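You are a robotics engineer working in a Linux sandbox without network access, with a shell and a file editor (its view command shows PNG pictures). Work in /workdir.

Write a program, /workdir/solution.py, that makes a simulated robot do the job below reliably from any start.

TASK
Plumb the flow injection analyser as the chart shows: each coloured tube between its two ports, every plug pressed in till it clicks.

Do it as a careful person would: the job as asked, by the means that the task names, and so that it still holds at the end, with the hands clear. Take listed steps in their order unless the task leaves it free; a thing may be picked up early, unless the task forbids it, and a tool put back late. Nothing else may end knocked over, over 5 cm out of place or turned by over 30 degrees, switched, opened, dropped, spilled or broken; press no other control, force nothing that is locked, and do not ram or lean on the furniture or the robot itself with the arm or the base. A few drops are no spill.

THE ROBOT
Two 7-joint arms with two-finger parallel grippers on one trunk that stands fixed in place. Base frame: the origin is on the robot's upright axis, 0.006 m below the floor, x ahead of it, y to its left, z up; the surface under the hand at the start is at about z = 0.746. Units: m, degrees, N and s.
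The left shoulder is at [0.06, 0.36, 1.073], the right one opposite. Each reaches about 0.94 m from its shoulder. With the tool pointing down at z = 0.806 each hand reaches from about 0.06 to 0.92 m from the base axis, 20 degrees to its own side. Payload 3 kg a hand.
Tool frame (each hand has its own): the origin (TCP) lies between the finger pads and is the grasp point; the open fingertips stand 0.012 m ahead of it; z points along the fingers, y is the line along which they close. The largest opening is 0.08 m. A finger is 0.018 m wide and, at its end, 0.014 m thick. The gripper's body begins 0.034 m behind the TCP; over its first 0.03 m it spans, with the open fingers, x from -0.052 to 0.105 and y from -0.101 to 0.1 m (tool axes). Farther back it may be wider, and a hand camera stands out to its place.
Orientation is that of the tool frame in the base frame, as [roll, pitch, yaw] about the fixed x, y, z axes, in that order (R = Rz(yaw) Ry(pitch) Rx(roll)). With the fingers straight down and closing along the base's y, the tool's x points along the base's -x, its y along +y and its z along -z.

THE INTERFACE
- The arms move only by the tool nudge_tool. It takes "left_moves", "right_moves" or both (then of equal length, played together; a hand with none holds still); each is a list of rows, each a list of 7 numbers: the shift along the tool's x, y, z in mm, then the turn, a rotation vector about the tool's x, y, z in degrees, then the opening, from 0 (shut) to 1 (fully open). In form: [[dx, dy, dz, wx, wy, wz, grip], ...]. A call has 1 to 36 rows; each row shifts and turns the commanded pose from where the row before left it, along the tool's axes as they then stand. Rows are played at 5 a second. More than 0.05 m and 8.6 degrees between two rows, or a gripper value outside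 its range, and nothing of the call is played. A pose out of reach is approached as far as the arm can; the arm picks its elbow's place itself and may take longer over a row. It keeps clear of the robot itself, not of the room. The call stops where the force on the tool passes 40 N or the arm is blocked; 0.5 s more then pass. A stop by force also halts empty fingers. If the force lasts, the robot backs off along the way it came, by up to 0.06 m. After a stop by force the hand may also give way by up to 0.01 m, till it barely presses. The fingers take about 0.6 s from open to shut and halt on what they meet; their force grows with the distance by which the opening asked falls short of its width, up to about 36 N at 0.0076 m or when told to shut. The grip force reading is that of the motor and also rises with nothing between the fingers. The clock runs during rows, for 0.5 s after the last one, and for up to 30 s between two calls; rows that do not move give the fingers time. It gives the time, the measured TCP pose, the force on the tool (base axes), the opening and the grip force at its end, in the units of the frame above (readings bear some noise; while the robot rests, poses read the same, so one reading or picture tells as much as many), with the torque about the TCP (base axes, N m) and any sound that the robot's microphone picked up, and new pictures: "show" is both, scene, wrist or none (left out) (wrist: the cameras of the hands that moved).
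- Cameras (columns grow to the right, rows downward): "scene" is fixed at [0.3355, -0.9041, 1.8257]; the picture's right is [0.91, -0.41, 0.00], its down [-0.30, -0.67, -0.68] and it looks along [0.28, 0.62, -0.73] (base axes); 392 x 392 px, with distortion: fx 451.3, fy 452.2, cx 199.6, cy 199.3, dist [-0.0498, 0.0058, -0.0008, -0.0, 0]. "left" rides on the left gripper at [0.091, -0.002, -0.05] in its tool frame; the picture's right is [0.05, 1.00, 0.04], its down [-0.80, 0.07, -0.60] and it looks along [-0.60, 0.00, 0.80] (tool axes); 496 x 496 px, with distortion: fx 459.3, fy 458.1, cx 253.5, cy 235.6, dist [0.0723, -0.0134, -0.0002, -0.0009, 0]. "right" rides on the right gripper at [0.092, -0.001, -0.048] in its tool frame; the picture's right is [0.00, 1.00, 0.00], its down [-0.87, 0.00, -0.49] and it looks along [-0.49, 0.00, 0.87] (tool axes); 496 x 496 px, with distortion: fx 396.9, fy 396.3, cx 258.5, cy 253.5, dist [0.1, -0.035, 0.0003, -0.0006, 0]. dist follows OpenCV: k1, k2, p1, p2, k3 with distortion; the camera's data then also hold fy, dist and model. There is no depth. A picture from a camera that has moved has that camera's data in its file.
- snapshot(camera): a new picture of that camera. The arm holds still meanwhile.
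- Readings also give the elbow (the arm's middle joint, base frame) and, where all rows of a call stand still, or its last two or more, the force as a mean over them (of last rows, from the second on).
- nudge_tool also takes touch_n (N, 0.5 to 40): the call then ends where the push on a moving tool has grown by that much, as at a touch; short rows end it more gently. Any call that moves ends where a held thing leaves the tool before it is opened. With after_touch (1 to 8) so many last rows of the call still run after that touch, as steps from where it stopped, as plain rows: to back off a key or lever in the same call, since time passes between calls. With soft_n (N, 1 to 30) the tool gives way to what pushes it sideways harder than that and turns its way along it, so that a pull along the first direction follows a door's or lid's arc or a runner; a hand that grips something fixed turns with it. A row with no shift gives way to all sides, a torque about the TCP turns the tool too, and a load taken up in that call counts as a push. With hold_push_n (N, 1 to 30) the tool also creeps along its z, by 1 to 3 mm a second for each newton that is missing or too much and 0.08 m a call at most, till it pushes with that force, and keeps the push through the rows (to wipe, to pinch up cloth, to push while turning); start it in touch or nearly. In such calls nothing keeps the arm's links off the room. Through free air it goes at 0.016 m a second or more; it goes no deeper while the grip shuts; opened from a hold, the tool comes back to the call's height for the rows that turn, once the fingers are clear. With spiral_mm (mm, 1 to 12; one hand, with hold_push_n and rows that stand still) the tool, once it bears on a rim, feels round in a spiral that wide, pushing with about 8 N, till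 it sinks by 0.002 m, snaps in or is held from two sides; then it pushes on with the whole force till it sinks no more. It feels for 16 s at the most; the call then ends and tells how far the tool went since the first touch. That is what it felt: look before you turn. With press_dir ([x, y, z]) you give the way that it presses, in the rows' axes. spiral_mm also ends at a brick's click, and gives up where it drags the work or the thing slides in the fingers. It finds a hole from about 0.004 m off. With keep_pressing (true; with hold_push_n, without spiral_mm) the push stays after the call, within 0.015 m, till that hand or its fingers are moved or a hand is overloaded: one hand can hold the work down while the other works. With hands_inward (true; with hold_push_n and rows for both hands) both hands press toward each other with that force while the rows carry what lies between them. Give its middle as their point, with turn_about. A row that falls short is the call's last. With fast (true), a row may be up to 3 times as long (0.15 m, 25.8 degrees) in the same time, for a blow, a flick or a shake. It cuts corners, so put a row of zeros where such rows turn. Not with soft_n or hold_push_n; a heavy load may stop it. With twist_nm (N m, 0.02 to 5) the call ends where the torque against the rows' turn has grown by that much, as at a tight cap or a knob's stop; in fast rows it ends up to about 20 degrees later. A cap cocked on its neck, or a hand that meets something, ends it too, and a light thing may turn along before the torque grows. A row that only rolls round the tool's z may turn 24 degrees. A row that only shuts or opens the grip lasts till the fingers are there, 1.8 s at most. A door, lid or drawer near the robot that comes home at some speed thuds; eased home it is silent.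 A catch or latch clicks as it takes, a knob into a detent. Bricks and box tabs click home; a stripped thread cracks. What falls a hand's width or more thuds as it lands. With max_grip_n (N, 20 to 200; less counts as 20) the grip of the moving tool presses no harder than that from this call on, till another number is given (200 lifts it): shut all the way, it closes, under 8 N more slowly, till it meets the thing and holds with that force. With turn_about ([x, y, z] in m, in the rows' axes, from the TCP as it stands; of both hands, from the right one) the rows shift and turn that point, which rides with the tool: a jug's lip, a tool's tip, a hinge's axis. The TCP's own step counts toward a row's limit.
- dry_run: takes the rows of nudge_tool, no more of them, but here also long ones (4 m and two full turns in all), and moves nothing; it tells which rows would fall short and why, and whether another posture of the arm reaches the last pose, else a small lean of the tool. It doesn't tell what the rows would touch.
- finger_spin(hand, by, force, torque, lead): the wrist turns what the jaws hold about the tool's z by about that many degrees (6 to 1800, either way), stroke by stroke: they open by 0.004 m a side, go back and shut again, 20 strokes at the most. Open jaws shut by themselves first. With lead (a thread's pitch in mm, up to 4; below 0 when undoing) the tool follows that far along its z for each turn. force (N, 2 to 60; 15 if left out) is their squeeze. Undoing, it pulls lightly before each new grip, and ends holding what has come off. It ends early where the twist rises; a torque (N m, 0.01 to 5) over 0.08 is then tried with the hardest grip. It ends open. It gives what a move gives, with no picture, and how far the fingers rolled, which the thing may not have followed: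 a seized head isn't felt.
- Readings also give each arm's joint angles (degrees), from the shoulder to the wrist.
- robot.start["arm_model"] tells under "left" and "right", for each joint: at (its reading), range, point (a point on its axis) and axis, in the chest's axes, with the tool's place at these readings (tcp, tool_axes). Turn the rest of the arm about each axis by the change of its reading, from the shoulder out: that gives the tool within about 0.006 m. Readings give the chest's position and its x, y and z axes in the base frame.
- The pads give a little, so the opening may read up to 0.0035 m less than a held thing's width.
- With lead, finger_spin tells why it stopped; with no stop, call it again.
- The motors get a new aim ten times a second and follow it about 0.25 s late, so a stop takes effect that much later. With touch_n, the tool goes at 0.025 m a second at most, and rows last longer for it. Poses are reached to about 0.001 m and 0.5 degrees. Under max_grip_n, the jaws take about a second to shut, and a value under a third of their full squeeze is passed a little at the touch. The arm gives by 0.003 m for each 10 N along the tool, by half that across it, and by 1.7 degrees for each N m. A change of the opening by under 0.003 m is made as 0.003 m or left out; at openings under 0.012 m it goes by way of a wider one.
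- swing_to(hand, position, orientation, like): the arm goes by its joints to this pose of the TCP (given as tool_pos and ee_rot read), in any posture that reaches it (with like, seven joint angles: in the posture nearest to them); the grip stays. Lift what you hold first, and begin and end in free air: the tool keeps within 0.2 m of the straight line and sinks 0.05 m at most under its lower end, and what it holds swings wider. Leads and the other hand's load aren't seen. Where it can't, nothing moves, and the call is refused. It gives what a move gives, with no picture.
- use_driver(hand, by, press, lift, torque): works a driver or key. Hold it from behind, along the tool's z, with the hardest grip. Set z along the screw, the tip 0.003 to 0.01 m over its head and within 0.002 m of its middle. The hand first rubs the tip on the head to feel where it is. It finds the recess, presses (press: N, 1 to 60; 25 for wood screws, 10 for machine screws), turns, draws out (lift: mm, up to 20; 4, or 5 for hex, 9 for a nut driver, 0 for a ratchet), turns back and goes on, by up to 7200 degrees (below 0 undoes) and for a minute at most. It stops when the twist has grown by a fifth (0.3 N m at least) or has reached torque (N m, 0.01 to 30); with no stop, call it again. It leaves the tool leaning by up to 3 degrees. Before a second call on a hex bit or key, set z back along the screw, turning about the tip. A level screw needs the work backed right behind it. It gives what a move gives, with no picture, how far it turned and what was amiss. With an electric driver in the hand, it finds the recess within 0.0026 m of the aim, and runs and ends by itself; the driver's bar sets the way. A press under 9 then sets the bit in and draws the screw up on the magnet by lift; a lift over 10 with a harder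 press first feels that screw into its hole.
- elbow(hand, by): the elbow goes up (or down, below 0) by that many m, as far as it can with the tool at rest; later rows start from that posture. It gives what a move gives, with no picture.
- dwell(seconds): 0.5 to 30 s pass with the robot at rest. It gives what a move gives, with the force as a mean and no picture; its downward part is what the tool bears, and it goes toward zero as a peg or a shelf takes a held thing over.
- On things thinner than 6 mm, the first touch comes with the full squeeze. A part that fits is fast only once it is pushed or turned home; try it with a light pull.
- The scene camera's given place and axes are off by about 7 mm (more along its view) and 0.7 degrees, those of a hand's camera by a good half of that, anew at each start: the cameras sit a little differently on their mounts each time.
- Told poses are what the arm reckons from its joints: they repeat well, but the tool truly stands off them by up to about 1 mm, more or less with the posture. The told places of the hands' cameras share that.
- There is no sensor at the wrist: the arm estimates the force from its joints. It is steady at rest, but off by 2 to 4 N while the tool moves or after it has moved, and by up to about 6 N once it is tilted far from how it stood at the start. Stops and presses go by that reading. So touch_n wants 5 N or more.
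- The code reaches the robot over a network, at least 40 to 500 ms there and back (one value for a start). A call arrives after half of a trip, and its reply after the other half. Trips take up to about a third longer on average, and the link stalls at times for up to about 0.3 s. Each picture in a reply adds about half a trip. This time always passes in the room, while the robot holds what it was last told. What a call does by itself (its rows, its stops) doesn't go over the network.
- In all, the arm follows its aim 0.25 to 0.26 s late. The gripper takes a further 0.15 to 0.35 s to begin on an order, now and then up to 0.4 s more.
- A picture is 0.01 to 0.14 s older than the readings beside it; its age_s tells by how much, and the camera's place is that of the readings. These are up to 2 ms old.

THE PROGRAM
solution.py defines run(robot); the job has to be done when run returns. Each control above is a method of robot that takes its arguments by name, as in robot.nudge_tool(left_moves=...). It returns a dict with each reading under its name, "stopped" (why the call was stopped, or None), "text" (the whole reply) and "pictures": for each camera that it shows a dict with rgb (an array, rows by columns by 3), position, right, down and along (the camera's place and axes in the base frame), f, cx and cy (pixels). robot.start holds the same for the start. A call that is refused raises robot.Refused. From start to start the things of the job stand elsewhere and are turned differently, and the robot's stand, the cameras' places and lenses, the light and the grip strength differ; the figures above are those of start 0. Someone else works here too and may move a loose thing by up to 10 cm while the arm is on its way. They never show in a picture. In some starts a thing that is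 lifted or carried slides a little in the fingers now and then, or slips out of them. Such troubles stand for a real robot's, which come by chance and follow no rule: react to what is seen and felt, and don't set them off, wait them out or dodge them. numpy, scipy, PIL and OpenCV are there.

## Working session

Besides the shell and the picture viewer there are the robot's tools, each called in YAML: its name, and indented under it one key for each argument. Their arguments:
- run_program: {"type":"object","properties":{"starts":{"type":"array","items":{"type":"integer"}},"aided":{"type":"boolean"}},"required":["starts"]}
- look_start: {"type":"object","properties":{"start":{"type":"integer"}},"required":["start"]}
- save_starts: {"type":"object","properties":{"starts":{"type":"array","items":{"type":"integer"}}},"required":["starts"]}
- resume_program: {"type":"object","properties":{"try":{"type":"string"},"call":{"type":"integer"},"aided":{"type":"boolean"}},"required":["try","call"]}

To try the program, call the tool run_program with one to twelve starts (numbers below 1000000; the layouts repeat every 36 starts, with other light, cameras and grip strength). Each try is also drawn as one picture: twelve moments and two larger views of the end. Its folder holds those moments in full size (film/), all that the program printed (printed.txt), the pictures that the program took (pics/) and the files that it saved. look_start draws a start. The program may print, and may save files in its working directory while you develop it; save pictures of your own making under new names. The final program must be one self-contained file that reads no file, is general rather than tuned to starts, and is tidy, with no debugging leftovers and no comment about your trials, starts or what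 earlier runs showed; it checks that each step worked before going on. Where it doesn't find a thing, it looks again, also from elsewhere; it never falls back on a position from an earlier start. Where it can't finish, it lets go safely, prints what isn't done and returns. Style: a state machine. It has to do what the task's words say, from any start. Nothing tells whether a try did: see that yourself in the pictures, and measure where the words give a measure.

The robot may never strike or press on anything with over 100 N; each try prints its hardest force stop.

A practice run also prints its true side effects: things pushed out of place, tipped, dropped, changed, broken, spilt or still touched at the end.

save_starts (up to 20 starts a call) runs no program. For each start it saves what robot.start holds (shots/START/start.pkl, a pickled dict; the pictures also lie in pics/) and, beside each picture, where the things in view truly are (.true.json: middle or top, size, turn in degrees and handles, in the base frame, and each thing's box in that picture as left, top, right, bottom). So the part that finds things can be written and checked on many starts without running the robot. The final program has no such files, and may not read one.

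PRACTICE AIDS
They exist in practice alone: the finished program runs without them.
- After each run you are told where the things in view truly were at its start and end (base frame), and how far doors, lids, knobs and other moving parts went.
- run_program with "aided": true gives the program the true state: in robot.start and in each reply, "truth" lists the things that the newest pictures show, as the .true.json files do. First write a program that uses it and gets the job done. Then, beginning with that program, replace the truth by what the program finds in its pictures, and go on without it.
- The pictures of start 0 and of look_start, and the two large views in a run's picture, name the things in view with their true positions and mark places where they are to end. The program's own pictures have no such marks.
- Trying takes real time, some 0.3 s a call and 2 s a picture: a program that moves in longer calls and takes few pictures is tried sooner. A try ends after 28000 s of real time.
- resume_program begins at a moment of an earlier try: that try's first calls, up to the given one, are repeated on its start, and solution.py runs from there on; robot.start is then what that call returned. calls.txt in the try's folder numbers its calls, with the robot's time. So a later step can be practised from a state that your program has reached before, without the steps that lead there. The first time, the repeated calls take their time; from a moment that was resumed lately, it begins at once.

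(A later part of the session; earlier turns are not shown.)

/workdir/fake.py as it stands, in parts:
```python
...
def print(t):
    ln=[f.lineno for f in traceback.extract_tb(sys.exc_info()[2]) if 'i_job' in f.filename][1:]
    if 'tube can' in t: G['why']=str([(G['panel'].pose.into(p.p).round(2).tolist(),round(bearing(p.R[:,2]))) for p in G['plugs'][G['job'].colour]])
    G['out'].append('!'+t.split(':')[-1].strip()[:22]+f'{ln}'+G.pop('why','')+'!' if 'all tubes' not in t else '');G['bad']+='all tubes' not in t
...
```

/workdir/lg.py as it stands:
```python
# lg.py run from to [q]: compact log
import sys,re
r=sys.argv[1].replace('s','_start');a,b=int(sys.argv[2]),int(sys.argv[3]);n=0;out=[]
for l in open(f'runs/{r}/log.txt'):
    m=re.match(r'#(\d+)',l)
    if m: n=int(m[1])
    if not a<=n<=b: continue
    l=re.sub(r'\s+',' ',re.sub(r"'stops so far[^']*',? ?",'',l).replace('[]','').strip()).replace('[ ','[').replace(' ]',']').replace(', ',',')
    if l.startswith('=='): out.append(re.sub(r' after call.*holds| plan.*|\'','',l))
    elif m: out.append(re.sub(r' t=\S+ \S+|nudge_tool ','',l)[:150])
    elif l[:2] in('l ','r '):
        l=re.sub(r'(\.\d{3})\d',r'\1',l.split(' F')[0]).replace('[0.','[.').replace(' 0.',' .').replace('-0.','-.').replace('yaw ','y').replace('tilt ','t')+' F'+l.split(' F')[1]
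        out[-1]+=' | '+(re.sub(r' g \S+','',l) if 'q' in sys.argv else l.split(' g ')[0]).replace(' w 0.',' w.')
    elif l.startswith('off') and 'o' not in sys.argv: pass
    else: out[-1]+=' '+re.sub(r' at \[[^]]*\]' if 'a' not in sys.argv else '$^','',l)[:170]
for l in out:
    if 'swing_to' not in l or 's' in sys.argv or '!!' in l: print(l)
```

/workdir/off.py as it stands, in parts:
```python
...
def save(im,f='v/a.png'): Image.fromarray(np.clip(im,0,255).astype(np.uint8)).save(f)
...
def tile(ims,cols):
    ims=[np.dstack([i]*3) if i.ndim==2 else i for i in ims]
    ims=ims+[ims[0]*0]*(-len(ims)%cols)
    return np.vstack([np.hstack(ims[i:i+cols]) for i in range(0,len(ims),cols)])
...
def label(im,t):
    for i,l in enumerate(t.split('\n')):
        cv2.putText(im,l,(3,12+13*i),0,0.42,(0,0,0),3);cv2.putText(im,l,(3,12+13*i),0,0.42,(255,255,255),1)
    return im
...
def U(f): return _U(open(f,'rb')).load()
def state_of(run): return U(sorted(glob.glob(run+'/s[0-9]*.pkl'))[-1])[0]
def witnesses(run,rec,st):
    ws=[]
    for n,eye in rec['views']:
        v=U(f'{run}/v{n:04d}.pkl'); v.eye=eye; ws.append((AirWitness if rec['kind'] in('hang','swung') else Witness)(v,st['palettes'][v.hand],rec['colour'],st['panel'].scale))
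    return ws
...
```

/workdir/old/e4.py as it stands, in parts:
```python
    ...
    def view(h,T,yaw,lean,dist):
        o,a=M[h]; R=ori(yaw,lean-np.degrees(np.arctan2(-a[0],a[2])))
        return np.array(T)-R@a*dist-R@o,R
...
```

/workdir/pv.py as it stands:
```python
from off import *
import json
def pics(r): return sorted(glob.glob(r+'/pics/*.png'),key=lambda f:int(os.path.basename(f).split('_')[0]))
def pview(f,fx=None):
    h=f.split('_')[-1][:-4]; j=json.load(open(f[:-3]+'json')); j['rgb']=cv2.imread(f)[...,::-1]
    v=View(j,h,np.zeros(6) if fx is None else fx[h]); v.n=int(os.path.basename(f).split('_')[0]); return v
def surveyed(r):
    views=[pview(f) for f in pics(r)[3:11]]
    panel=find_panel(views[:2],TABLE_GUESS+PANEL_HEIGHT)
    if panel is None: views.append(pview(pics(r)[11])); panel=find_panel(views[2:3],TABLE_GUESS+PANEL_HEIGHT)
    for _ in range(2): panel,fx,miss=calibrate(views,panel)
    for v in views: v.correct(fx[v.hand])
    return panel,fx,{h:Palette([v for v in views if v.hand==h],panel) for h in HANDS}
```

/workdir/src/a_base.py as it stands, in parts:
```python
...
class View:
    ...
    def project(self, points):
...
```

View /workdir/v/a.png

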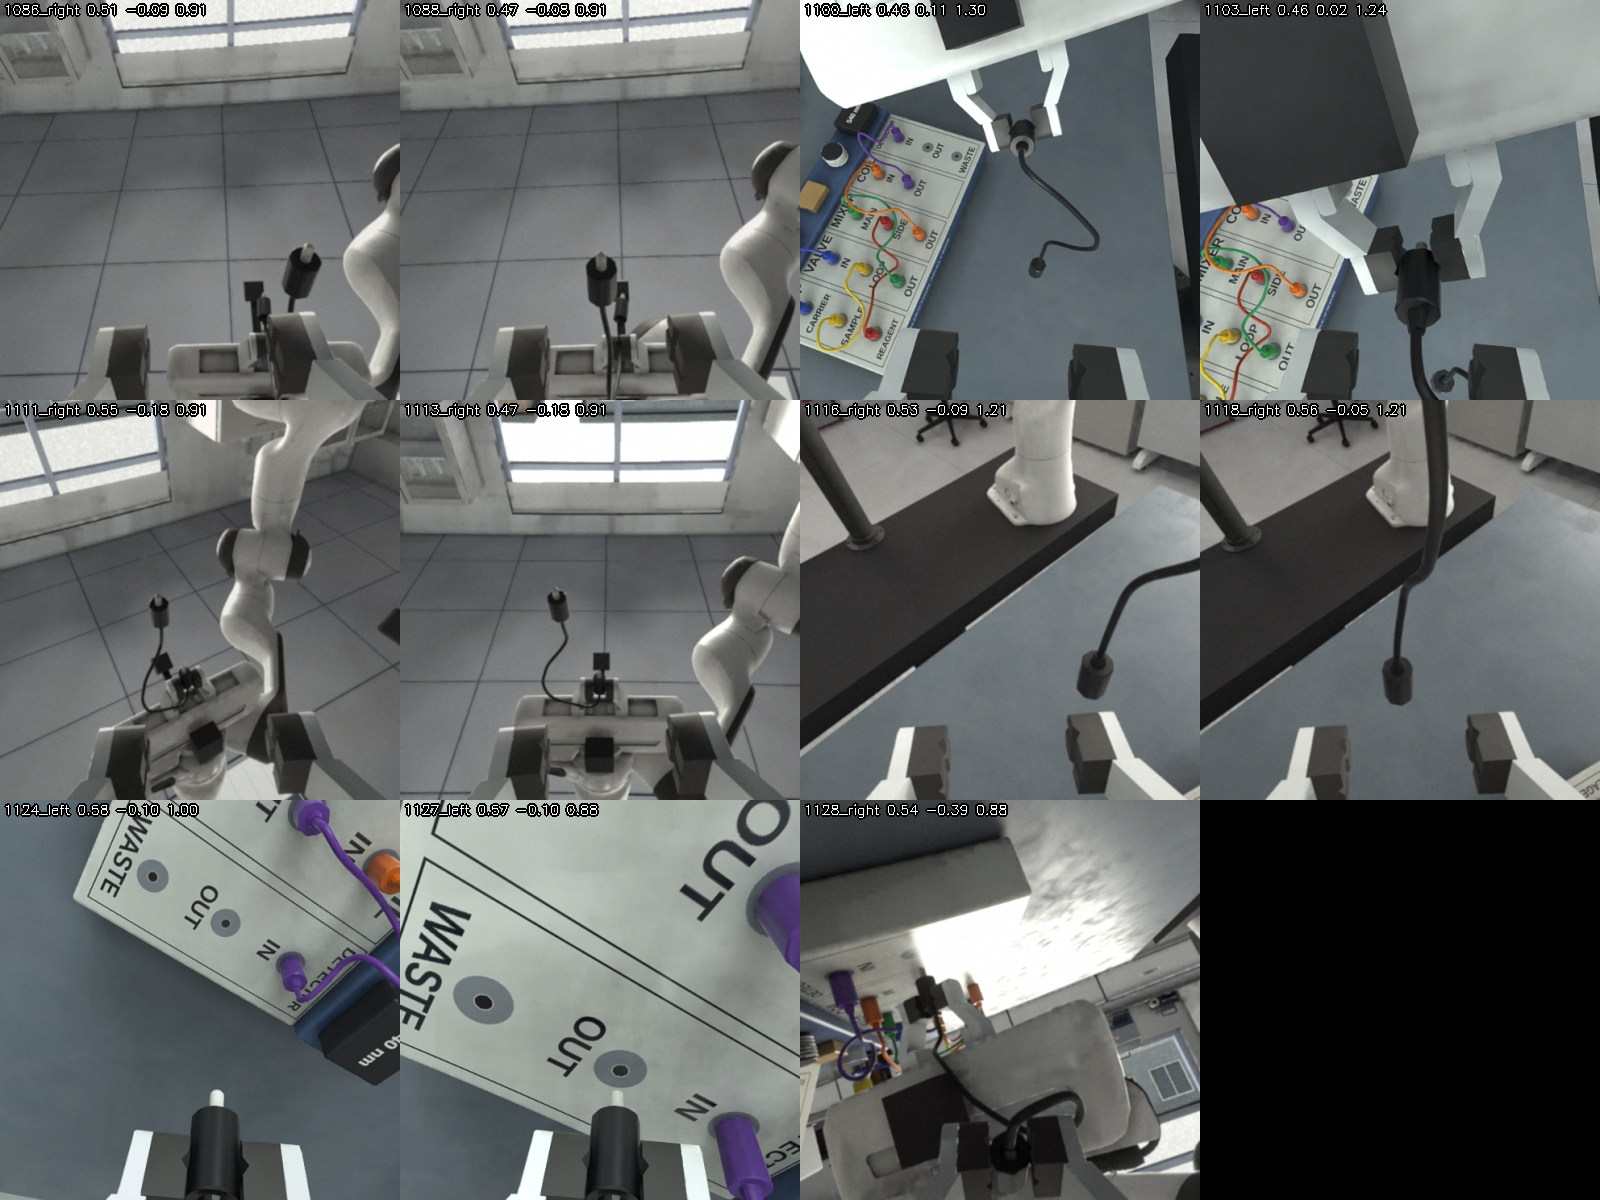

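```bash
cd /workdir && python lg.py 027s60 1403 2350 | grep -oE "fit[0-9]+ (hang|swung)[^=]*=\[[^]]*\] lean=\[[^]]*\] tilt [0-9.]*( TRUE[^t]*)?|^== .*|!!.*" | cut -c1-150 | head -120; cat t_hang.py; cat off.py
```

```text
== black draw_back {left: (rear,[-10.2,1.8,5.5],-47)}
!! black,draw_back: the plug doesn't go in
== black take_stock {left: (rear,[-10.2,1.8,5.5],-47)}
== black bring_second {left: (rear,[-10.2,1.8,5.5],-47)} !! black,bring_second: the port can't be reached with this grip
== black take_stock {left: (rear,[-10.2,1.8,5.5],-47)}
== black bring_second {left: (rear,[-10.2,1.8,5.5],-47)} !! black,bring_second: the port can't be reached with this grip
== black take_stock {left: (rear,[-10.2,1.8,5.5],-47)}
== black bring_second {left: (rear,[-10.2,1.8,5.5],-47)} !! black,bring_second: the port can't be reached with this grip
== black take_stock {left: (rear,[-10.2,1.8,5.5],-47)}
== black put_down {left: (rear,[-10.2,1.8,5.5],-47)}
== black unplug {}
== black catch {left: (rear,[-0.0,-0.0,-10.0],-90)}
fit122 hang v[1438,1436] 0.56 [0.5 0.78] d=[0. 0. 0.] lean=[0. 0.] tilt 36.1
fit123 swung v[1443,1441] 0.17 [0.35 -0.] d=[5.6 5.4 -4.] lean=[8.4 3.3] tilt 39.2
fit124 swung v[1447,1445] 0.16 [0.18 0.19] d=[4.1 2.1 0.6] lean=[-13.3 -12.5] tilt 42.0
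fit125 swung v[1451,1449] 0.16 [0.35 -0.] d=[4.2 6. -5.9] lean=[9.4 3.3] tilt 39.9
!! black,catch: the hanging plug has swung away
== black take_stock {left: (rear,[-0.0,-0.0,-10.0],-90)}
== black catch {left: (rear,[-0.0,-0.0,-10.0],-90)}
fit126 hang v[1459,1457] 0.64 [0.78 0.59] d=[0. 0. 0.] lean=[-0. -0.] tilt 171.6
fit127 swung v[1464,1462] -0.06 [0.02 -0.06] d=[-5.3 -12.7 3.5] lean=[-2.8 -8.1] tilt 174.7
fit128 swung v[1468,1466] -0.06 [-0.06 -0.06] d=[0.5 0.3 0.1] lean=[0.1 0.1] tilt 171.6
fit129 swung v[1472,1470] -0.05 [0.08 -0.06] d=[-3. -17.6 4.3] lean=[3.6 -5.5] tilt 177.3
!! black,catch: the hanging plug has swung away
== black take_stock {left: (rear,[-0.0,-0.0,-10.0],-90)}
== black catch {left: (rear,[-0.0,-0.0,-10.0],-90)}
fit130 hang v[1480,1478] 0.48 [0.61 0.32] d=[0. 0. 0.] lean=[0. -0.] tilt 24.4
fit131 swung v[1485,1483] 0.00 [-0. 0.07] d=[6.6 12.8 1.9] lean=[-2.1 4.6] tilt 29.3
fit132 swung v[1489,1487] -0.00 [-0. 0.06] d=[7.2 12.3 2.] lean=[0.6 4.1] tilt 28.2
fit133 swung v[1493,1491] 0.00 [0.01 0.07] d=[6.8 12.7 1.6] lean=[1. 1.9] tilt 26.1
!! black,catch: the hanging plug has swung away
== black take_stock {left: (rear,[-0.0,-0.0,-10.0],-90)}
== black put_down {left: (rear,[-0.0,-0.0,-10.0],-90)}
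== black pick {}
== black catch {left: (front,[7.3,-0.0,11.9],-18)}
fit137 hang v[1532,1526] 0.61 [0. 0.63] d=[0. 0. 0.] lean=[-0. -0.] tilt 13.1
fit138 swung v[1541,1539] 0.43 [0.56 0.48] d=[15.6 0.7 10.6] lean=[8.4 -4.6] tilt 14.8
!! black,catch: the jaws closed to 0.0 mm
== black take_stock {left: (front,[7.3,-0.0,11.9],-18)}
== black catch {left: (front,[7.3,-0.0,11.9],-18)}
fit139 hang v[1561,1555] 0.70 [0.83 0.66] d=[0. 0. 0.] lean=[0. -0.] tilt 174.4
fit140 swung v[1570,1568] -0.06 [-0.06 -0.06] d=[0.3 0.6 -0.5] lean=[1.2 0.] tilt 175.1
fit141 swung v[1574,1572] -0.06 [-0.06 -0.06] d=[0.4 -1.1 -0.4] lean=[-0.4 1.1] tilt 173.3
fit142 swung v[1578,1576] -0.06 [-0.06 -0.06] d=[1.5 -1.4 0.1] lean=[-0.9 0.3] tilt 173.6
!! black,catch: the hanging plug has swung away
== black take_stock {left: (front,[7.3,-0.0,11.9],-18)}
== black catch {left: (front,[7.3,-0.0,11.9],-18)}
fit143 hang v[1595,1589] 0.57 [0.68 0.26] d=[0. 0. 0.] lean=[0. -0.] tilt 38.0
fit144 swung v[1604,1602] 0.22 [0.31 0.15] d=[8.9 -2.4 1.6] lean=[7.7 4.8] tilt 44.6
fit145 swung v[1608,1606] 0.19 [0.25 0.17] d=[9.1 -2.7 1.9] lean=[8.9 4.6] tilt 45.9
fit146 swung v[1612,1610] 0.21 [0.29 0.16] d=[9.1 -2.5 1.7] lean=[7.8 4.8] tilt 44.7
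!! black,catch: the hanging plug has swung away
== black take_stock {left: (front,[7.3,-0.0,11.9],-18)}
== black put_down {left: (front,[7.3,-0.0,11.9],-18)}
== black next_tube {}
== black pick {}
== black catch {left: (front,[10.8,0.0,9.6],-21)}
fit150 hang v[1656,1647] 0.52 [0.67 0.33] d=[0. 0. 0.] lean=[0. 0.] tilt 25.4
fit151 swung v[1666,1664] -0.07 [-0.06 -0.06] d=[0.5 1.2 0.2] lean=[1.3 1.4] tilt 26.6
fit152 swung v[1670,1668] -0.06 [-0.06 -0.06] d=[-0.1 -0.4 0.] lean=[0.7 1.] tilt 26.3
fit153 swung v[1674,1672] -0.07 [-0.06 -0.07] d=[0.3 0.9 -0.1] lean=[-0.3 0.6] tilt 26.0
!! black,catch: the hanging plug has swung away
== black take_stock {left: (front,[10.8,0.0,9.6],-21)}
== black catch {left: (front,[10.8,0.0,9.6],-21)}
fit154 hang v[1693,1687] 0.76 [0. 0.78] d=[0. 0. 0.] lean=[-0. 0.] tilt 168.9
fit155 swung v[1702,1700] 0.30 [0.18 0.46] d=[-3.6 -1. -2.1] lean=[15.9 -2.5] tilt 159.6
fit156 swung v[1706,1704] 0.31 [0.2 0.46] d=[-1.6 -2.1 -0.7] lean=[6.5 -11.1] tilt 157.1
fit157 swung v[1710,1708] 0.30 [0.19 0.46] d=[-3.5 -1.2 -2.3] lean=[15.5 -2.8] tilt 159.7
!! black,catch: the hanging plug has swung away
== black take_stock {left: (front,[10.8,0.0,9.6],-21)}
== black catch {left: (front,[10.8,0.0,9.6],-21)}
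fit158 hang v[1727,1721] 0.54 [0. 0.56] d=[0. 0. 0.] lean=[-0. 0.] tilt 18.1
fit159 swung v[1736,1734] 0.39 [0.19 0.74] d=[-16.5 -8.4 -0.6] lean=[17.6 1.5] tilt 16.6
fit160 swung v[1740,1738] 0.36 [0.47 0.3] d=[2.3 10.6 -2.2] lean=[0.9 7.6] tilt 11.4
!! black,catch: the jaws closed to 0.0 mm
== black take_stock {left: (front,[10.8,0.0,9.6],-21)}
== black put_down {left: (front,[10.8,0.0,9.6],-21)}
== black pick {}
== black hand_over {left: (front,[3.9,-0.0,14.3],11)}
== black catch {right: (rear,[0.0,0.0,-9.3],-90)}
fit170 hang v[1785,1783] 0.68 [0.87 0.62] d=[0. 0. 0.] lean=[-0. 0.] tilt 131.3
fit171 swung v[1790,1788] 0.33 [0.38 0.52] d=[7.5 -3.3 -8.7] lean=[24.3 12.9] tilt 131.0
fit172 swung v[1794,1792] 0.33 [0.35 0.48] d=[9.2 -3. -5.2] lean=[21.9 14.4] tilt 133.7
fit173 swung v[1798,1796] 0.32 [0.38 0.49] d=[8.6 -3. -7.1] lean=[23.9 13.5] tilt 131.7
!! black,catch: the hanging plug has swung away
== black take_stock {right: (rear,[0.0,0.0,-9.3],-90)}
== black catch {right: (rear,[0.0,0.0,-9.3],-90)}
fit174 hang v[1806,1804] 0.59 [0.63 0.62] d=[0. 0. 0.] lean=[0. -0.] tilt 134.8
fit175 swung v[1811,1809] 0.19 [0.23 0.24] d=[-0.6 13. 4.5] lean=[1.9 9.8] tilt 144.7
fit176 swung v[1815,1813] 0.20 [0.23 0.24] d=[-0.2 12.8 3.7] lean=[0.7 8.9] tilt 143.7
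fit177 swung v[1819,1817] 0.19 [0.24 0.22] d=[0.9 13. 4.3] lean=[1.7 8.4] tilt 143.3
!! black,catch: the hanging plug has swung away
== black take_stock {right: (rear,[0.0,0.0,-9.3],-90)}
== black catch {right: (rear,[0.0,0.0,-9.3],-90)}
fit178 hang v[1829,1825] 0.67 [0.86 0.66] d=[0. 0. 0.] lean=[-0. 0.] tilt 130.4
fit179 swung v[1834,1832] 0.18 [0.58 -0.08] d=[16.9 6.2 -10.8] lean=[12.9 -19.6] tilt 106.4
fit180 swung v[1838,1836] 0.18 [0.56 -0.08] d=[17.4 6.9 -9.5] lean=[11.1 -20.2] tilt 107.1
fit181 swung v[1842,1840] 0.17 [0.49 -0.09] d=[17.4 3.7 -7.7] lean=[14.1 -12.8] tilt 111.1
!! black,catch: the hanging plug has swung away
== black take_stock {right: (rear,[0.0,0.0,-9.3],-90)}
== black put_down {right: (rear,[0.0,0.0,-9.3],-90)}
== black pick {}
== black hand_over {right: (front,[7.0,0.0,14.5],9)}
== black catch {left: (rear,[-0.0,-0.0,-10.2],-90)}
fit191 hang v[1889,1883] 0.56 [0.5 0.76] d=[0. 0. 0.] lean=[0. -0.] tilt 30.4
fit192 swung v[1898,1896] 0.29 [0.61 0.05] d=[-0.1 -11.7 -1.1] lean=[15.7 -0.5] tilt 38.8
fit193 swung v[1902,1900] 0.28 [0.6 0.04] d=[-0.4 -11.3 -1.7] lean=[16.1 0.5] tilt 38.3
fit194 swung v[1906,1904] 0.29 [0.63 0.04] d=[-1.8 -12.6 -4.9] lean=[14.6 0.8] tilt 37.0
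!! black,catch: the hanging plug has swung away
== black take_stock {left: (rear,[-0.0,-0.0,-10.2],-90)}
== black catch {left: (rear,[-0.0,-0.0,-10.2],-90)}
fit195 hang v[1923,1917] 0.66 [0.77 0.63] d=[0. 0. 0.] lean=[-0. 0.] tilt 171.9
fit196 swung v[1932,1930] 0.01 [0.29 -0.06] d=[-8. -14.6 5.] lean=[17.5 19.5] tilt 147.5
fit197 swung v[1936,1934] 0.01 [0.29 -0.06] d=[-9.7 -12. 6.8] lean=[15.9 20.4] tilt 147.5
fit198 swung v[1940,1938] 0.01 [0.29 -0.06] d=[-10. -13. 5.9] lean=[17. 19.7] tilt 147.6
!! black,catch: the hanging plug has swung away
== black take_stock {left: (rear,[-0.0,-0.0,-10.2],-90)}
== black catch {left: (rear,[-0.0,-0.0,-10.2],-90)}
fit199 hang v[1958,1951] 0.67 [0.79 0.59] d=[0. 0. 0.] lean=[-0. 0.] tilt 172.8
fit200 swung v[1964,1962] -0.03 [-0.06 0.16] d=[10.9 17.5 3.4] lean=[-1.7 -10.] tilt 170.4
# t_hang.py kind runs...: refit and compare with the truth
exec(open('off.py').read())
kind=sys.argv[1];E=[];bad=[]
for run in sorted(r for a in sys.argv[2:] for r in glob.glob('runs/'+a.replace('s','_start'))):
    F=U(run+'/fits.pkl');st=state_of(run)
    for i,x in enumerate(F):
        if x['kind']!=kind: continue
        ws=witnesses(run,x,st);tr=[t for t in (ws[0].view.truth or []) if t['name'].startswith(x['colour']+' l')]
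        if not tr: continue
        for w in ws: w.view.bodies=[Body(b.pose,b.boxes,edges=b.boxes) for b in w.view.bodies]
        top=tool_of(ws[0].view.state,OTHER[ws[0].view.hand]).p
        tr=[t for t in tr if .04<norm(t['centre']-top)<.3]
        if not tr: continue
        r=find_hanging(ws,x['top']) if kind=='hang' else (relocate(ws,x['guess']) if 'relocate' in globals() else fit_plug(ws,x['guess'],SWUNG,4))
        name=run[5:].replace('_start','s')+f':{i}'
        if r is None: print(name,'none');continue
        t=min(tr,key=lambda t:norm(t['centre']-r.plug.p));e=1000*(r.plug.backed(-.0015).p-t['centre']);dt=angle_between(r.plug.R[:,2],-UP)-t.get('tilt',0)
        E.append([norm(e),abs(dt),r.scores[0],min(r.scores)])
        if norm(e)>3 or abs(dt)>12: print(name,x['colour'][:3],e.round(0),round(dt),t.get('tilt',0),r.scores.round(2),end=' | ');bad.append((name,ws,r))
E=np.array(E);print('\n',len(E),np.percentile(E,[5,50,90,100],axis=0).T.round(2).tolist())
ims=[]
for name,ws,r in bad[:15]:
    for w,sc in zip(ws,r.scores): h=1.5*0.026*w.view.focal[0]/norm(r.plug.p-w.view.eye.p);ims.append(label(draw(w,r.plug,170,h),f"{name} {sc:.2f}"))
if ims: save(tile(ims,8),f'v/{kind}.png')
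import glob,pickle,time,re,os,sys
MODS=sorted(f for f in glob.glob('/workdir/src/[a-y]_*.py'))
for _f in MODS: exec(compile(open(_f).read(),_f,'exec'))
from PIL import Image
np.set_printoptions(precision=4,suppress=True,linewidth=200)
S7=[0,1,2,3,5,6,7,9,15,16,20,22]
def L(f): return pickle.load(open(f,'rb'))
def load7(s):
    pv,fx,tz=L(f'v/cal{s}.pkl')
    fs=sorted(glob.glob(f'runs/007_start{s}/*.pkl'))
    V=[View(L(f),h,fx[h]) for f in fs for h in [f.split('_')[-1][:-4]] if h in fx]
    return V,Panel(pv),tz
def save(im,f='v/a.png'): Image.fromarray(np.clip(im,0,255).astype(np.uint8)).save(f)
def rect(v,pose,xr,yr,res,grid=0.02):
    g=pose.out(level_grid(xr,yr,0,res)); im=np.ascontiguousarray(v.sample(g)*v.shows(g)[...,None]).astype(np.uint8)
    if grid:
        ov=im.copy()
        for t in np.arange(np.ceil(yr[0]/grid)*grid,yr[1],grid):
            u=int(round((t-yr[0])/res)); cv2.line(ov,(u,0),(u,9999),(0,255,255),1); cv2.putText(im,f'{t*1000:.0f}',(u,10),0,0.35,(255,0,0))
        for t in np.arange(np.ceil(xr[0]/grid)*grid,xr[1],grid):
            u=int(round((t-xr[0])/res)); cv2.line(ov,(0,u),(9999,u),(0,255,255),1); cv2.putText(im,f'{t*1000:.0f}',(0,u),0,0.35,(255,0,0))
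        im=cv2.addWeighted(im,.8,ov,.2,0)
    return im
def tile(ims,cols):
    ims=[np.dstack([i]*3) if i.ndim==2 else i for i in ims]
    ims=ims+[ims[0]*0]*(-len(ims)%cols)
    return np.vstack([np.hstack(ims[i:i+cols]) for i in range(0,len(ims),cols)])
def tool_of(st,h): return Pose(np.array(st[h+'_tool_pos']),Rotation.from_euler('xyz',st[h+'_ee_rot'],degrees=True).as_matrix())

def draw(w,plug,size=360,half=None,others=(),dots=True):
    v=w.view; c=v.project(plug.p+plug.R[:,2]*.004); half=half or max(12,0.026*v.focal[0]/norm(plug.p-v.eye.p))
    k=size/2/half; M=np.array([[k,0,size/2-k*c[0]],[0,k,size/2-k*c[1]]])
    im=cv2.warpAffine(v.rgb,M,(size,size),flags=cv2.INTER_CUBIC)
    if not dots: return im
    for q,col in [(o,(255,255,0)) for o in others]+[(plug,None)]:
        P=w.outline(q.p[None],q.R[None,:,2])[0][0]; wt=w.weights(q.p,q.R[:,2])
        for u,x in zip(v.project(P)*k+M[:,2],wt): cv2.circle(im,tuple(np.clip(u,-999,999).round().astype(int).tolist()),1 if col else 2,col or ((0,255,0) if x else (255,0,255)),-1)
    return im
def label(im,t):
    for i,l in enumerate(t.split('\n')):
        cv2.putText(im,l,(3,12+13*i),0,0.42,(0,0,0),3);cv2.putText(im,l,(3,12+13*i),0,0.42,(255,255,255),1)
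    return im
class _U(pickle.Unpickler):
    def persistent_load(self,n): return None if n=='_robot' else globals()[n]
def U(f): return _U(open(f,'rb')).load()
def state_of(run): return U(sorted(glob.glob(run+'/s[0-9]*.pkl'))[-1])[0]
def witnesses(run,rec,st):
    ws=[]
    for n,eye in rec['views']:
        v=U(f'{run}/v{n:04d}.pkl'); v.eye=eye; ws.append((AirWitness if rec['kind'] in('hang','swung') else Witness)(v,st['palettes'][v.hand],rec['colour'],st['panel'].scale))
    return ws
def moves(run):
    f=open(run+'/moves.pkl','rb');out=[]
    while True:
        try: out.append(_U(f).load())
        except EOFError: return out
if os.environ.get('ONE'):
    def relocate(ws,g):
        r=fit_plug(ws[:1],g,SWUNG,4);return r._replace(plug=sharpen(ws[:1],r.plug,0))
```

```bash
cd /workdir && cat src/c_colour.py | sed -n 1,50p; cat > hv.py <<'EOF'
# hv.py run fit... : whole views of hang fits, truth in green, fit in red
exec(open('off.py').read())
run='runs/'+sys.argv[1].replace('s','_start');F=U(run+'/fits.pkl');st=state_of(run);ims=[]
for i in map(int,sys.argv[2:]):
    x=F[i]
    for w in witnesses(run,x,st):
        im=w.view.rgb.copy() if not os.environ.get('LIKE') else np.ascontiguousarray(np.dstack([w.image[...,0]*255]*3).astype(np.uint8))
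        for t in w.view.truth or []:
            if t['name'].startswith(x['colour']+' l'): cv2.circle(im,tuple(np.clip(w.view.project(np.array(t['centre'])),-999,999).astype(int).tolist()),32,(0,255,0),1)
        cv2.circle(im,tuple(np.clip(w.view.project(x['fit'].plug.p),-999,999).astype(int).tolist()),26,(255,0,0),1)
        ims.append(label(cv2.resize(im,(400,400),interpolation=cv2.INTER_AREA),f'{i} v{w.view.n}'))
save(tile(ims,4))
EOF
python hv.py 027s60 122 126 130 137 139 170 174 191
```

```text
# ---------------------------------------------------------------- colours and the chart

# Hue, how far the hue may stray, and saturation, under white light.
TINTS = {
    "red": (1, 12, 0.7),
    "orange": (21, 12, 0.78),
    "yellow": (45, 13, 0.8),
    "green": (139, 40, 0.6),
    "blue": (228, 20, 0.68),
    "purple": (263, 22, 0.58),
}
COLOURS = (*TINTS, "black")


def chroma(rgb):
    """Colour without brightness, as a complex number: mixes of two colours lie on a line."""
    return rgb @ np.exp(2j * np.pi * np.arange(3) / 3) / (rgb.sum(-1) + 0.03)


class Palette:
    """How one camera shows the tubes' colours; learnt from the panel and the table."""

    def __init__(self, views, panel):
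        top = panel.pose.out(level_grid((-0.07, 0.07), (-0.15, 0.15), 0.0, 0.003))
        table = level_grid((0.3, 0.85), (-0.55, 0.55), panel.table, 0.01)
        white, ground = (np.concatenate([view.sample(grid)[view.shows(grid)] for view in views])
                         for grid in (top, table))
        self.white = np.percentile(white, 60, axis=0)
        self.ground = chroma(np.median(ground[ground.mean(1) < 0.75 * self.white.mean()], 0) / self.white)

    def likeness(self, rgb, colour, level):
        """0 to 1 for each pixel; black is judged against the brightness `level`."""
        rgb = np.asarray(rgb, np.float32)
        away = chroma(rgb / self.white) - self.ground
        if colour == "black":
            dark = np.clip((0.95 - rgb.mean(-1) / level) / 0.35, 0, 1)
            return (dark * np.clip((0.16 - np.abs(away)) / 0.05, 0, 1)).astype(np.float32)
        hue, stray, saturation = TINTS[colour]
        pure = cv2.cvtColor(np.float32([[[hue, saturation, 0.7]]]), cv2.COLOR_HSV2RGB)[0, 0]
        share = away / (chroma(pure) - self.ground)
        same_hue = 1 / (1 + (np.degrees(np.angle(share)) / stray) ** 6)
        return (np.clip((np.abs(share) - 0.15) / 0.5, 0, 1) * same_hue).astype(np.float32)


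CHART_PITCH = np.array([0.066, 0.08])
CHART_HALF = np.array([0.16, 0.217, 0.004])
CHART_SLOPE, CHART_MIDDLE = 60.0, 0.137


def chart_pose(middle, yaw):
```

View /workdir/v/a.png

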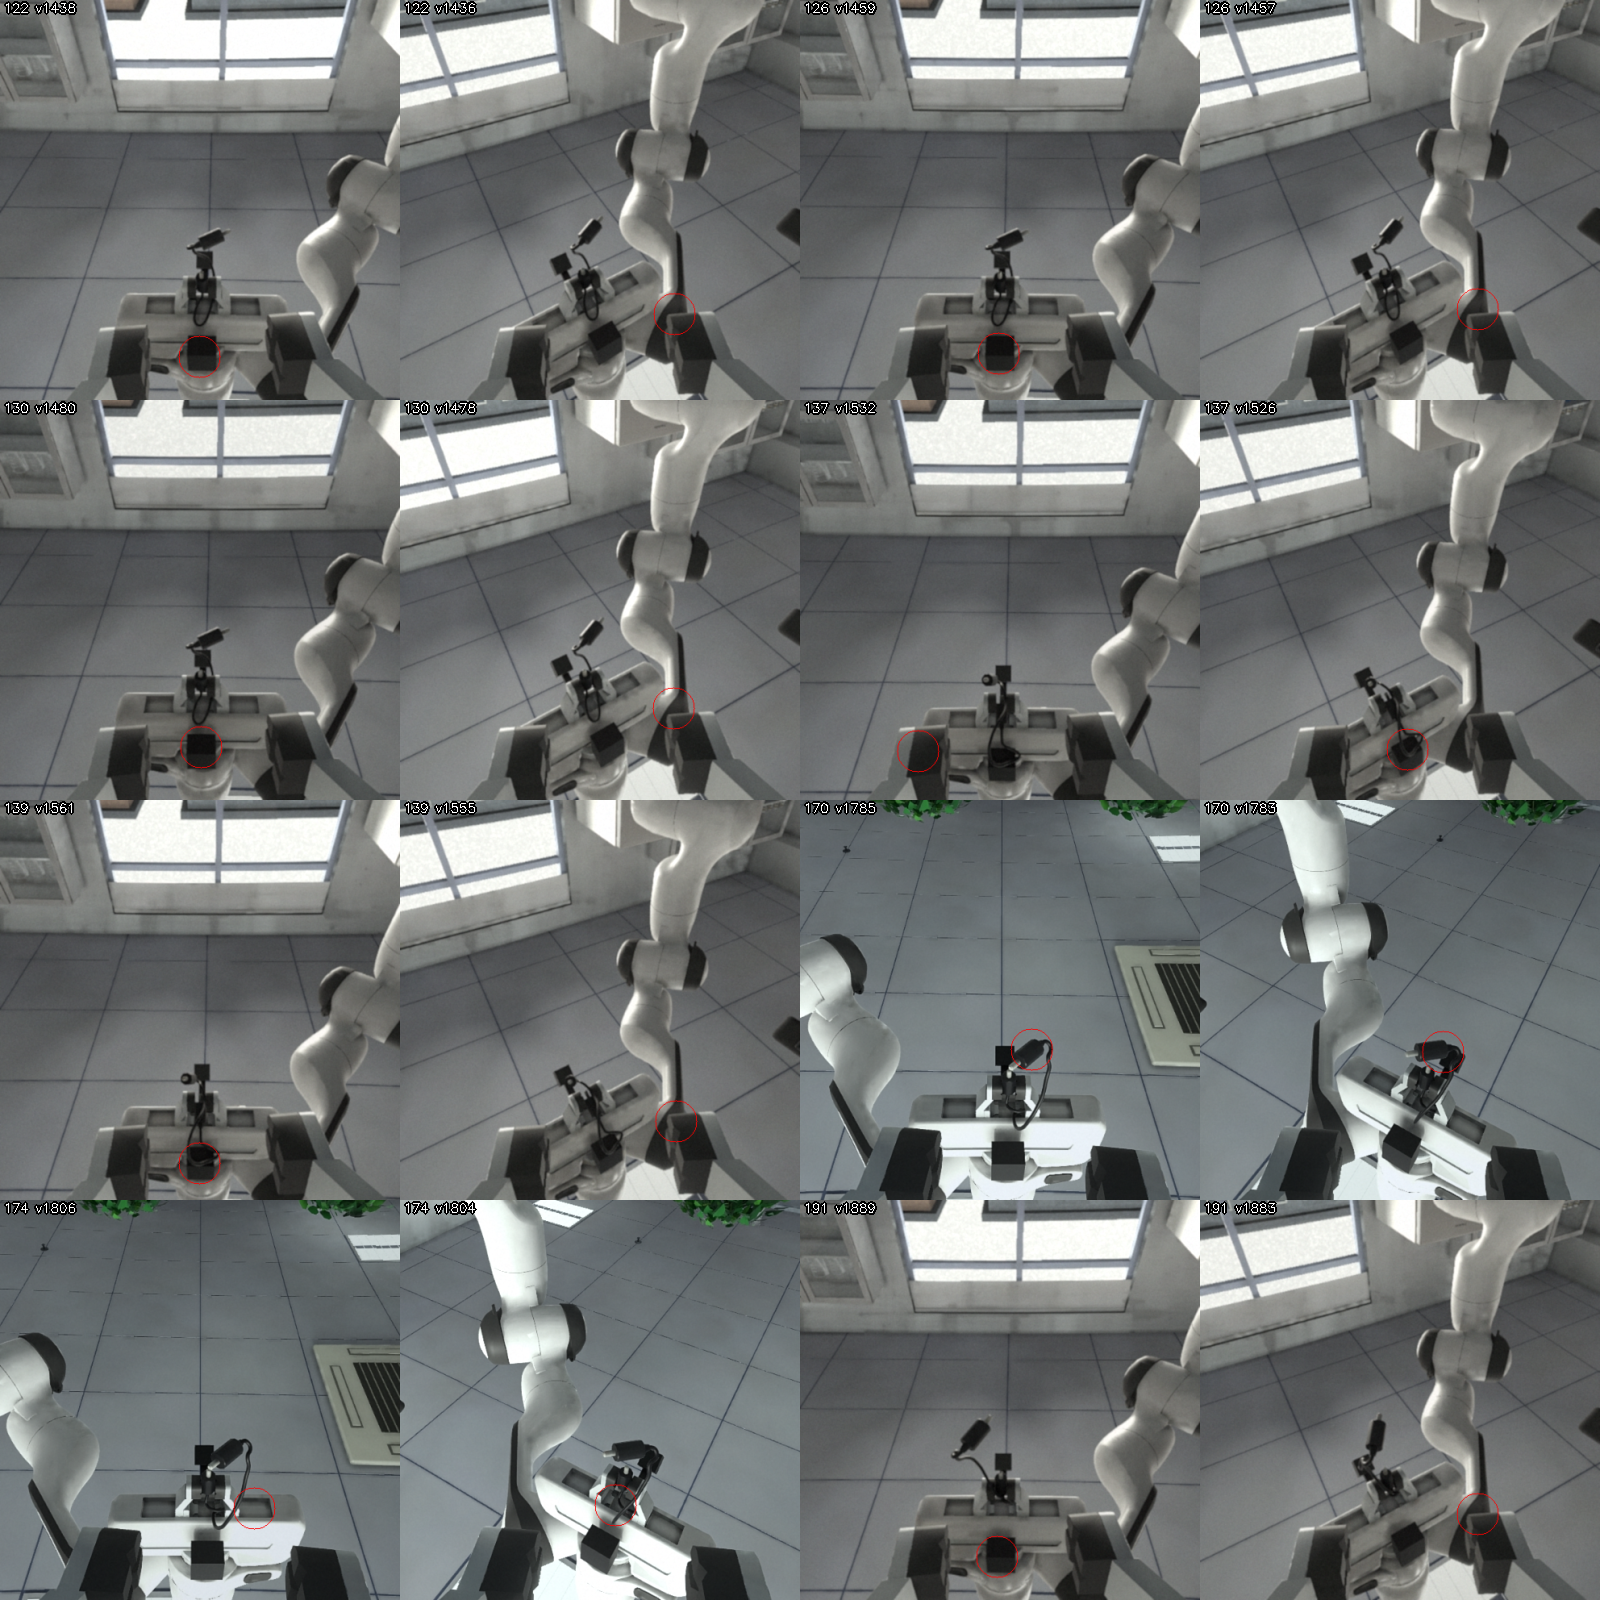

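```bash
cd /workdir && cat src/f_body.py; sed -n 95,168p src/a_base.py; ls -d runs/*/fits.pkl | wc -l; nproc; python - <<'EOF'
exec(open('off.py').read())
from collections import Counter
c=Counter()
for f in sorted(glob.glob('runs/*/fits.pkl')):
    try: F=U(f)
    except Exception as e: print(f,e); continue
    for x in F:
        if x['kind']=='hang': c[f[5:8],x['colour']=='black']+=1
print(sorted(c.items()))
EOF
```

```text
# ---------------------------------------------------------------- solids

FAR_APART = 0.03


def box_edges(low, high, step=0.009):
    """Points along the twelve edges of a box."""
    points = []
    for axis in range(3):
        count = int((high[axis] - low[axis]) / step) + 2
        lines = [np.linspace(low[i], high[i], count if i == axis else 2) for i in range(3)]
        points += itertools.product(*lines)
    return np.array(points)


class Body:
    """A solid made of boxes (low and high corners in its own frame) and of balls (place, radius)."""

    def __init__(self, pose, boxes=(), balls=(), edges=()):
        self.pose = pose
        self.boxes = np.array(boxes, float).reshape(-1, 2, 3)
        self.balls = np.array(balls, float).reshape(-1, 4)
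        edges = pose.out(np.reshape(edges, (-1, 3)))
        self.hull = np.vstack([np.column_stack([edges, np.zeros(len(edges))]), self.balls])
        places, radii = self.hull[:, :3], self.hull[:, 3:]
        self.low, self.high = (places - radii).min(0, initial=9.0), (places + radii).max(0, initial=-9.0)

    @classmethod
    def block(cls, pose, low, high):
        return cls(pose, [(low, high)], edges=box_edges(low, high, 0.015))

    def clearance(self, balls):
        """How far the nearest of these balls stays from this body, up to FAR_APART."""
        reach = balls[:, 3:] + FAR_APART
        balls = balls[np.all((balls[:, :3] + reach > self.low) & (balls[:, :3] - reach < self.high), axis=1)]
        gaps = cdist(balls[:, :3], self.balls[:, :3]) - self.balls[:, 3]
        local = self.pose.into(balls[:, :3])[:, None]
        beyond = np.maximum(self.boxes[:, 0] - local, local - self.boxes[:, 1])
        gaps = np.hstack([gaps, norm(np.maximum(beyond, 0)) + np.minimum(beyond.max(-1), 0)])
        return float((gaps - balls[:, 3:]).min(initial=FAR_APART))

    def gap(self, other):
        if max(*(self.low - other.high), *(other.low - self.high)) > FAR_APART:
            return FAR_APART
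        return min(self.clearance(other.hull), other.clearance(self.hull))

    def hides(self, eye, points, which=slice(None)):
        """Whether one of the boxes lies between the eye and each point."""
        eye = self.pose.into(eye)
        rays = (self.pose.into(points) - eye)[:, None, None]
        hits = (self.boxes[which] - eye) / np.where(np.abs(rays) < 1e-9, 1e-9, rays)
        enters, leaves = hits.min(2).max(-1), hits.max(2).min(-1)
        return np.any((enters < leaves) & (enters > 0.1) & (enters < 1.0), axis=1)


PADS = slice(0, 2)
FULL_OPENING, FINGERTIP = 0.08, 0.012


@functools.lru_cache(None)
def hand_shape(opening_mm, camera_mm, fingers):
    """The hand's boxes in the tool frame, and points along their edges."""
    pad = opening_mm / 2 + 0.6
    boxes = np.array([
        [(-9, pad, -9), (9, pad + 14, 12)], [(-9, -pad - 14, -9), (9, -pad, 12)],
        [(-10, pad + 4, -19), (10, pad + 21, -9)], [(-10, -pad - 21, -19), (10, -pad - 4, -9)],
        [(-10, pad + 4, -34), (10, pad + 26, -19)], [(-10, -pad - 26, -34), (10, -pad - 4, -19)],
        [(-24, -105, -100), (24, 105, -34)],  # palm
        [(-55, -19, -90), (-24, 19, -47)],  # cable box
        np.add(camera_mm, [(-21, -21, -44), (22, 21, 3)]),  # camera
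        [(20, -9, -103), (80, 9, -64)],  # its bracket
        [(-32, -100, -162), (32, 100, -113)],  # grip on the wrist
    ])[0 if fingers else 6:] / 1000
    return boxes, np.vstack([box_edges(*box) for box in boxes])


def arm_body(chain, joints, tool, opening, fingers=True):
    """The hand at this pose, with its wrist and arm as strings of balls."""
    _, at, axes = chain.forward(joints)
    aside = -axes[5]
    strings = [
        (tool.backed(0.125).p, tool.backed(0.24).p, 0.05, 5),
        (at[6], at[5], 0.064, 3),
        (at[5], at[5] + 0.075 * aside, 0.064, 3),
        (at[5] + 0.085 * aside, at[5] + 0.5 * (at[3] - at[5]) + 0.03 * aside, 0.055, 5),
        (at[5] + 0.5 * (at[3] - at[5]), at[3], 0.085, 4),
        (at[3], at[0], 0.12, 4),
    ]
    balls = [(*place, radius) for a, b, radius, count in strings for place in np.linspace(a, b, count)]
    boxes, edges = hand_shape(round(1000 * opening), tuple(1000 * chain.camera.p), fingers)
    return Body(tool, boxes, balls, edges)


    def then(self, local):
        return Pose(self.out(local.p), self.R @ local.R)

    def inverse(self):
        return Pose(-self.p @ self.R, self.R.T)

    def step_to(self, other):
        """The shift in mm and the turn that lead to the other pose, in this one's axes."""
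        spin = Rotation.from_matrix(self.R.T @ other.R).as_rotvec(degrees=True)
        return np.concatenate([1000 * self.into(other.p), spin])


# ---------------------------------------------------------------- cameras


class View:
    """A picture with its camera model; `fix` corrects the camera's mount; `bodies` are the arms then."""

    def __init__(self, picture, hand, fix, bodies=()):
        self.rgb = np.ascontiguousarray(picture["rgb"])
        self.hand, self.bodies = hand, bodies
        self.focal = np.array([picture["f"], picture.get("fy", picture["f"])], float)
        self.middle = np.array([picture["cx"], picture["cy"]], float)
        self.dist = np.array(picture.get("dist", np.zeros(5)), float)
        axes = np.column_stack([picture["right"], picture["down"], picture["along"]])
        self.told = Pose(np.array(picture["position"], float), Rotation.from_matrix(axes).as_matrix())
        self.correct(fix)

    def correct(self, fix):
        self.eye = Pose(self.told.out(fix[:3]), self.told.R @ Rotation.from_rotvec(fix[3:]).as_matrix())

    def project(self, points):
        local = self.eye.into(points)
        depth = np.maximum(local[..., 2], 1e-4)
        x, y = local[..., 0] / depth, local[..., 1] / depth
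        k1, k2, p1, p2 = self.dist[:4]
        r2 = np.minimum(x * x + y * y, 1.5)
        gain = 1.0 + k1 * r2 + k2 * r2 * r2
        xc, yc = np.clip(x, -1.0, 1.0), np.clip(y, -1.0, 1.0)
        u = x * gain + 2 * p1 * xc * yc + p2 * (r2 + 2 * xc * xc)
        v = y * gain + p1 * (r2 + 2 * yc * yc) + 2 * p2 * xc * yc
        return np.stack([u, v], -1) * self.focal + self.middle

    def shows(self, points, margin=2.0):
        uv = self.project(points)
        size = np.array(self.rgb.shape[1::-1])
        return np.all((uv > margin) & (uv < size - 1 - margin), -1)

    def rays(self, pixels):
        flat = ((np.asarray(pixels, float) - self.middle) / self.focal).reshape(-1, 1, 2)
        flat = cv2.undistortPoints(flat, np.eye(3), self.dist).reshape(-1, 2)
        return unit(np.column_stack([flat, np.ones(len(flat))]) @ self.eye.R.T)

    def onto(self, pixels, z):
        """Where these pixels' rays meet the level plane at height z."""
        rays = self.rays(pixels)
        return self.eye.p + rays * ((z - self.eye.p[2]) / np.minimum(rays[:, 2:], -1e-3))

    def sample(self, points, image=None):
        """The image's values at a 2-D array of points in space."""
        uv = np.clip(self.project(points), -10, 2000).astype(np.float32)
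        image = self.rgb.astype(np.float32) if image is None else image
        return cv2.remap(image, uv[..., 0], uv[..., 1], cv2.INTER_LINEAR, borderMode=cv2.BORDER_REPLICATE)


def level_grid(x_range, y_range, z, step):
    x, y = np.meshgrid(np.arange(*x_range, step), np.arange(*y_range, step), indexing="ij")
    return np.stack([x, y, np.full_like(x, z)], -1)


def peaks(score, floor, size):
    return np.argwhere((score == ndimage.maximum_filter(score, size)) & (score > floor))


67
2Traceback (most recent call last):
  File "<stdin>", line 8, in <module>
KeyError: 'kind'
```

```bash
cd /workdir && python - <<'EOF'
exec(open('off.py').read())
from collections import Counter
c=Counter()
for f in sorted(glob.glob('runs/*/fits.pkl')):
    try: F=U(f)
    except Exception as e: print(f,e); continue
    for x in F:
        if x.get('kind')=='hang': c[f[5:8],x['colour']=='black']+=1
print(sorted(c.items()))
EOF
cat t_reg.py | head -40; cat t27.py | head -30
```

```text
[(('014', False), 84), (('014', True), 5), (('015', False), 114), (('015', True), 19), (('020', False), 116), (('020', True), 14), (('023', False), 119), (('023', True), 12), (('026', False), 90), (('026', True), 25), (('027', False), 81), (('027', True), 36)]
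# refit locate/lying records and compare with the recorded fits
exec(open('off.py').read())
import collections
o=collections.defaultdict(list)
for run in sorted(r for a in sys.argv[1:] for r in glob.glob('runs/'+a.replace('s','_start'))):
    F=U(run+'/fits.pkl');S=sorted(int(f[-8:-4]) for f in glob.glob(run+'/s[0-9]*.pkl'))
    for i,x in enumerate(F):
        if x['kind'] not in('locate','lying'): continue
        st=U(f"{run}/s{max(s for s in S if s<x['views'][0][0]):04d}.pkl")[0];ws=witnesses(run,x,st)
        if x['kind']=='locate': r=locate(ws,x['guess'],x['spread'],x['slack'])
        else: r=min(find_lying(ws[0],st['panel'],[],[]),key=lambda f:norm(f.plug.p-x['fit'].plug.p),default=None)
        n=run[5:].replace('_start','s')+f':{i}'
        if r is None: print(n,'none');continue
        d=1000*norm(r.plug.backed(-.019).p-x['fit'].plug.backed(-.019).p);a=angle_between(r.plug.R[:,2],x['fit'].plug.R[:,2]);k=x['state']+x['kind'][:2]+str(len(ws))
        o[k].append((d,a,r.score-x['fit'].score))
        if d>(.5 if x['state']=='line_up' else 4) or a>8:
            tr=[t for t in ws[0].view.truth or [] if t['name'].startswith(x['colour']+' l')]
            print(n,k,round(d,1),round(a),[(round(1000*min(norm(t['centre']-f.plug.backed(-.0015).p) for t in tr),1),round(f.score,2)) for f in(x['fit'],r) if tr])
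for k,v in o.items(): print(k,len(v),np.percentile(v,[50,90,100],axis=0).T.round(2).tolist())
from pv import *
_f=fit_plug; allf=[]
def fit_plug(*a):
    r=_f(*a); allf.append(r); return r
find_hanging.__globals__['fit_plug']=fit_plug
r='runs/024_start27'; panel,fx,pal=surveyed(r)
class R: pass
top=Planner(R(),panel).clearing+[.02,0,.11]; print(top)
for a,b in ((434,432),(458,456)):
    ws=[AirWitness(pview(f'{r}/pics/{n}_left.png',fx),pal['left'],'green',panel.scale) for n in (a,b)]
    allf.clear(); f=find_hanging(ws,top,.18)
    for x in allf: print('*' if x is f else ' ',round(x.score,2),x.scores.round(2),(x.plug.p-top).round(3),x.plug.R[:,2].round(2),[w.view.project(x.plug.p).round() for w in ws])
```

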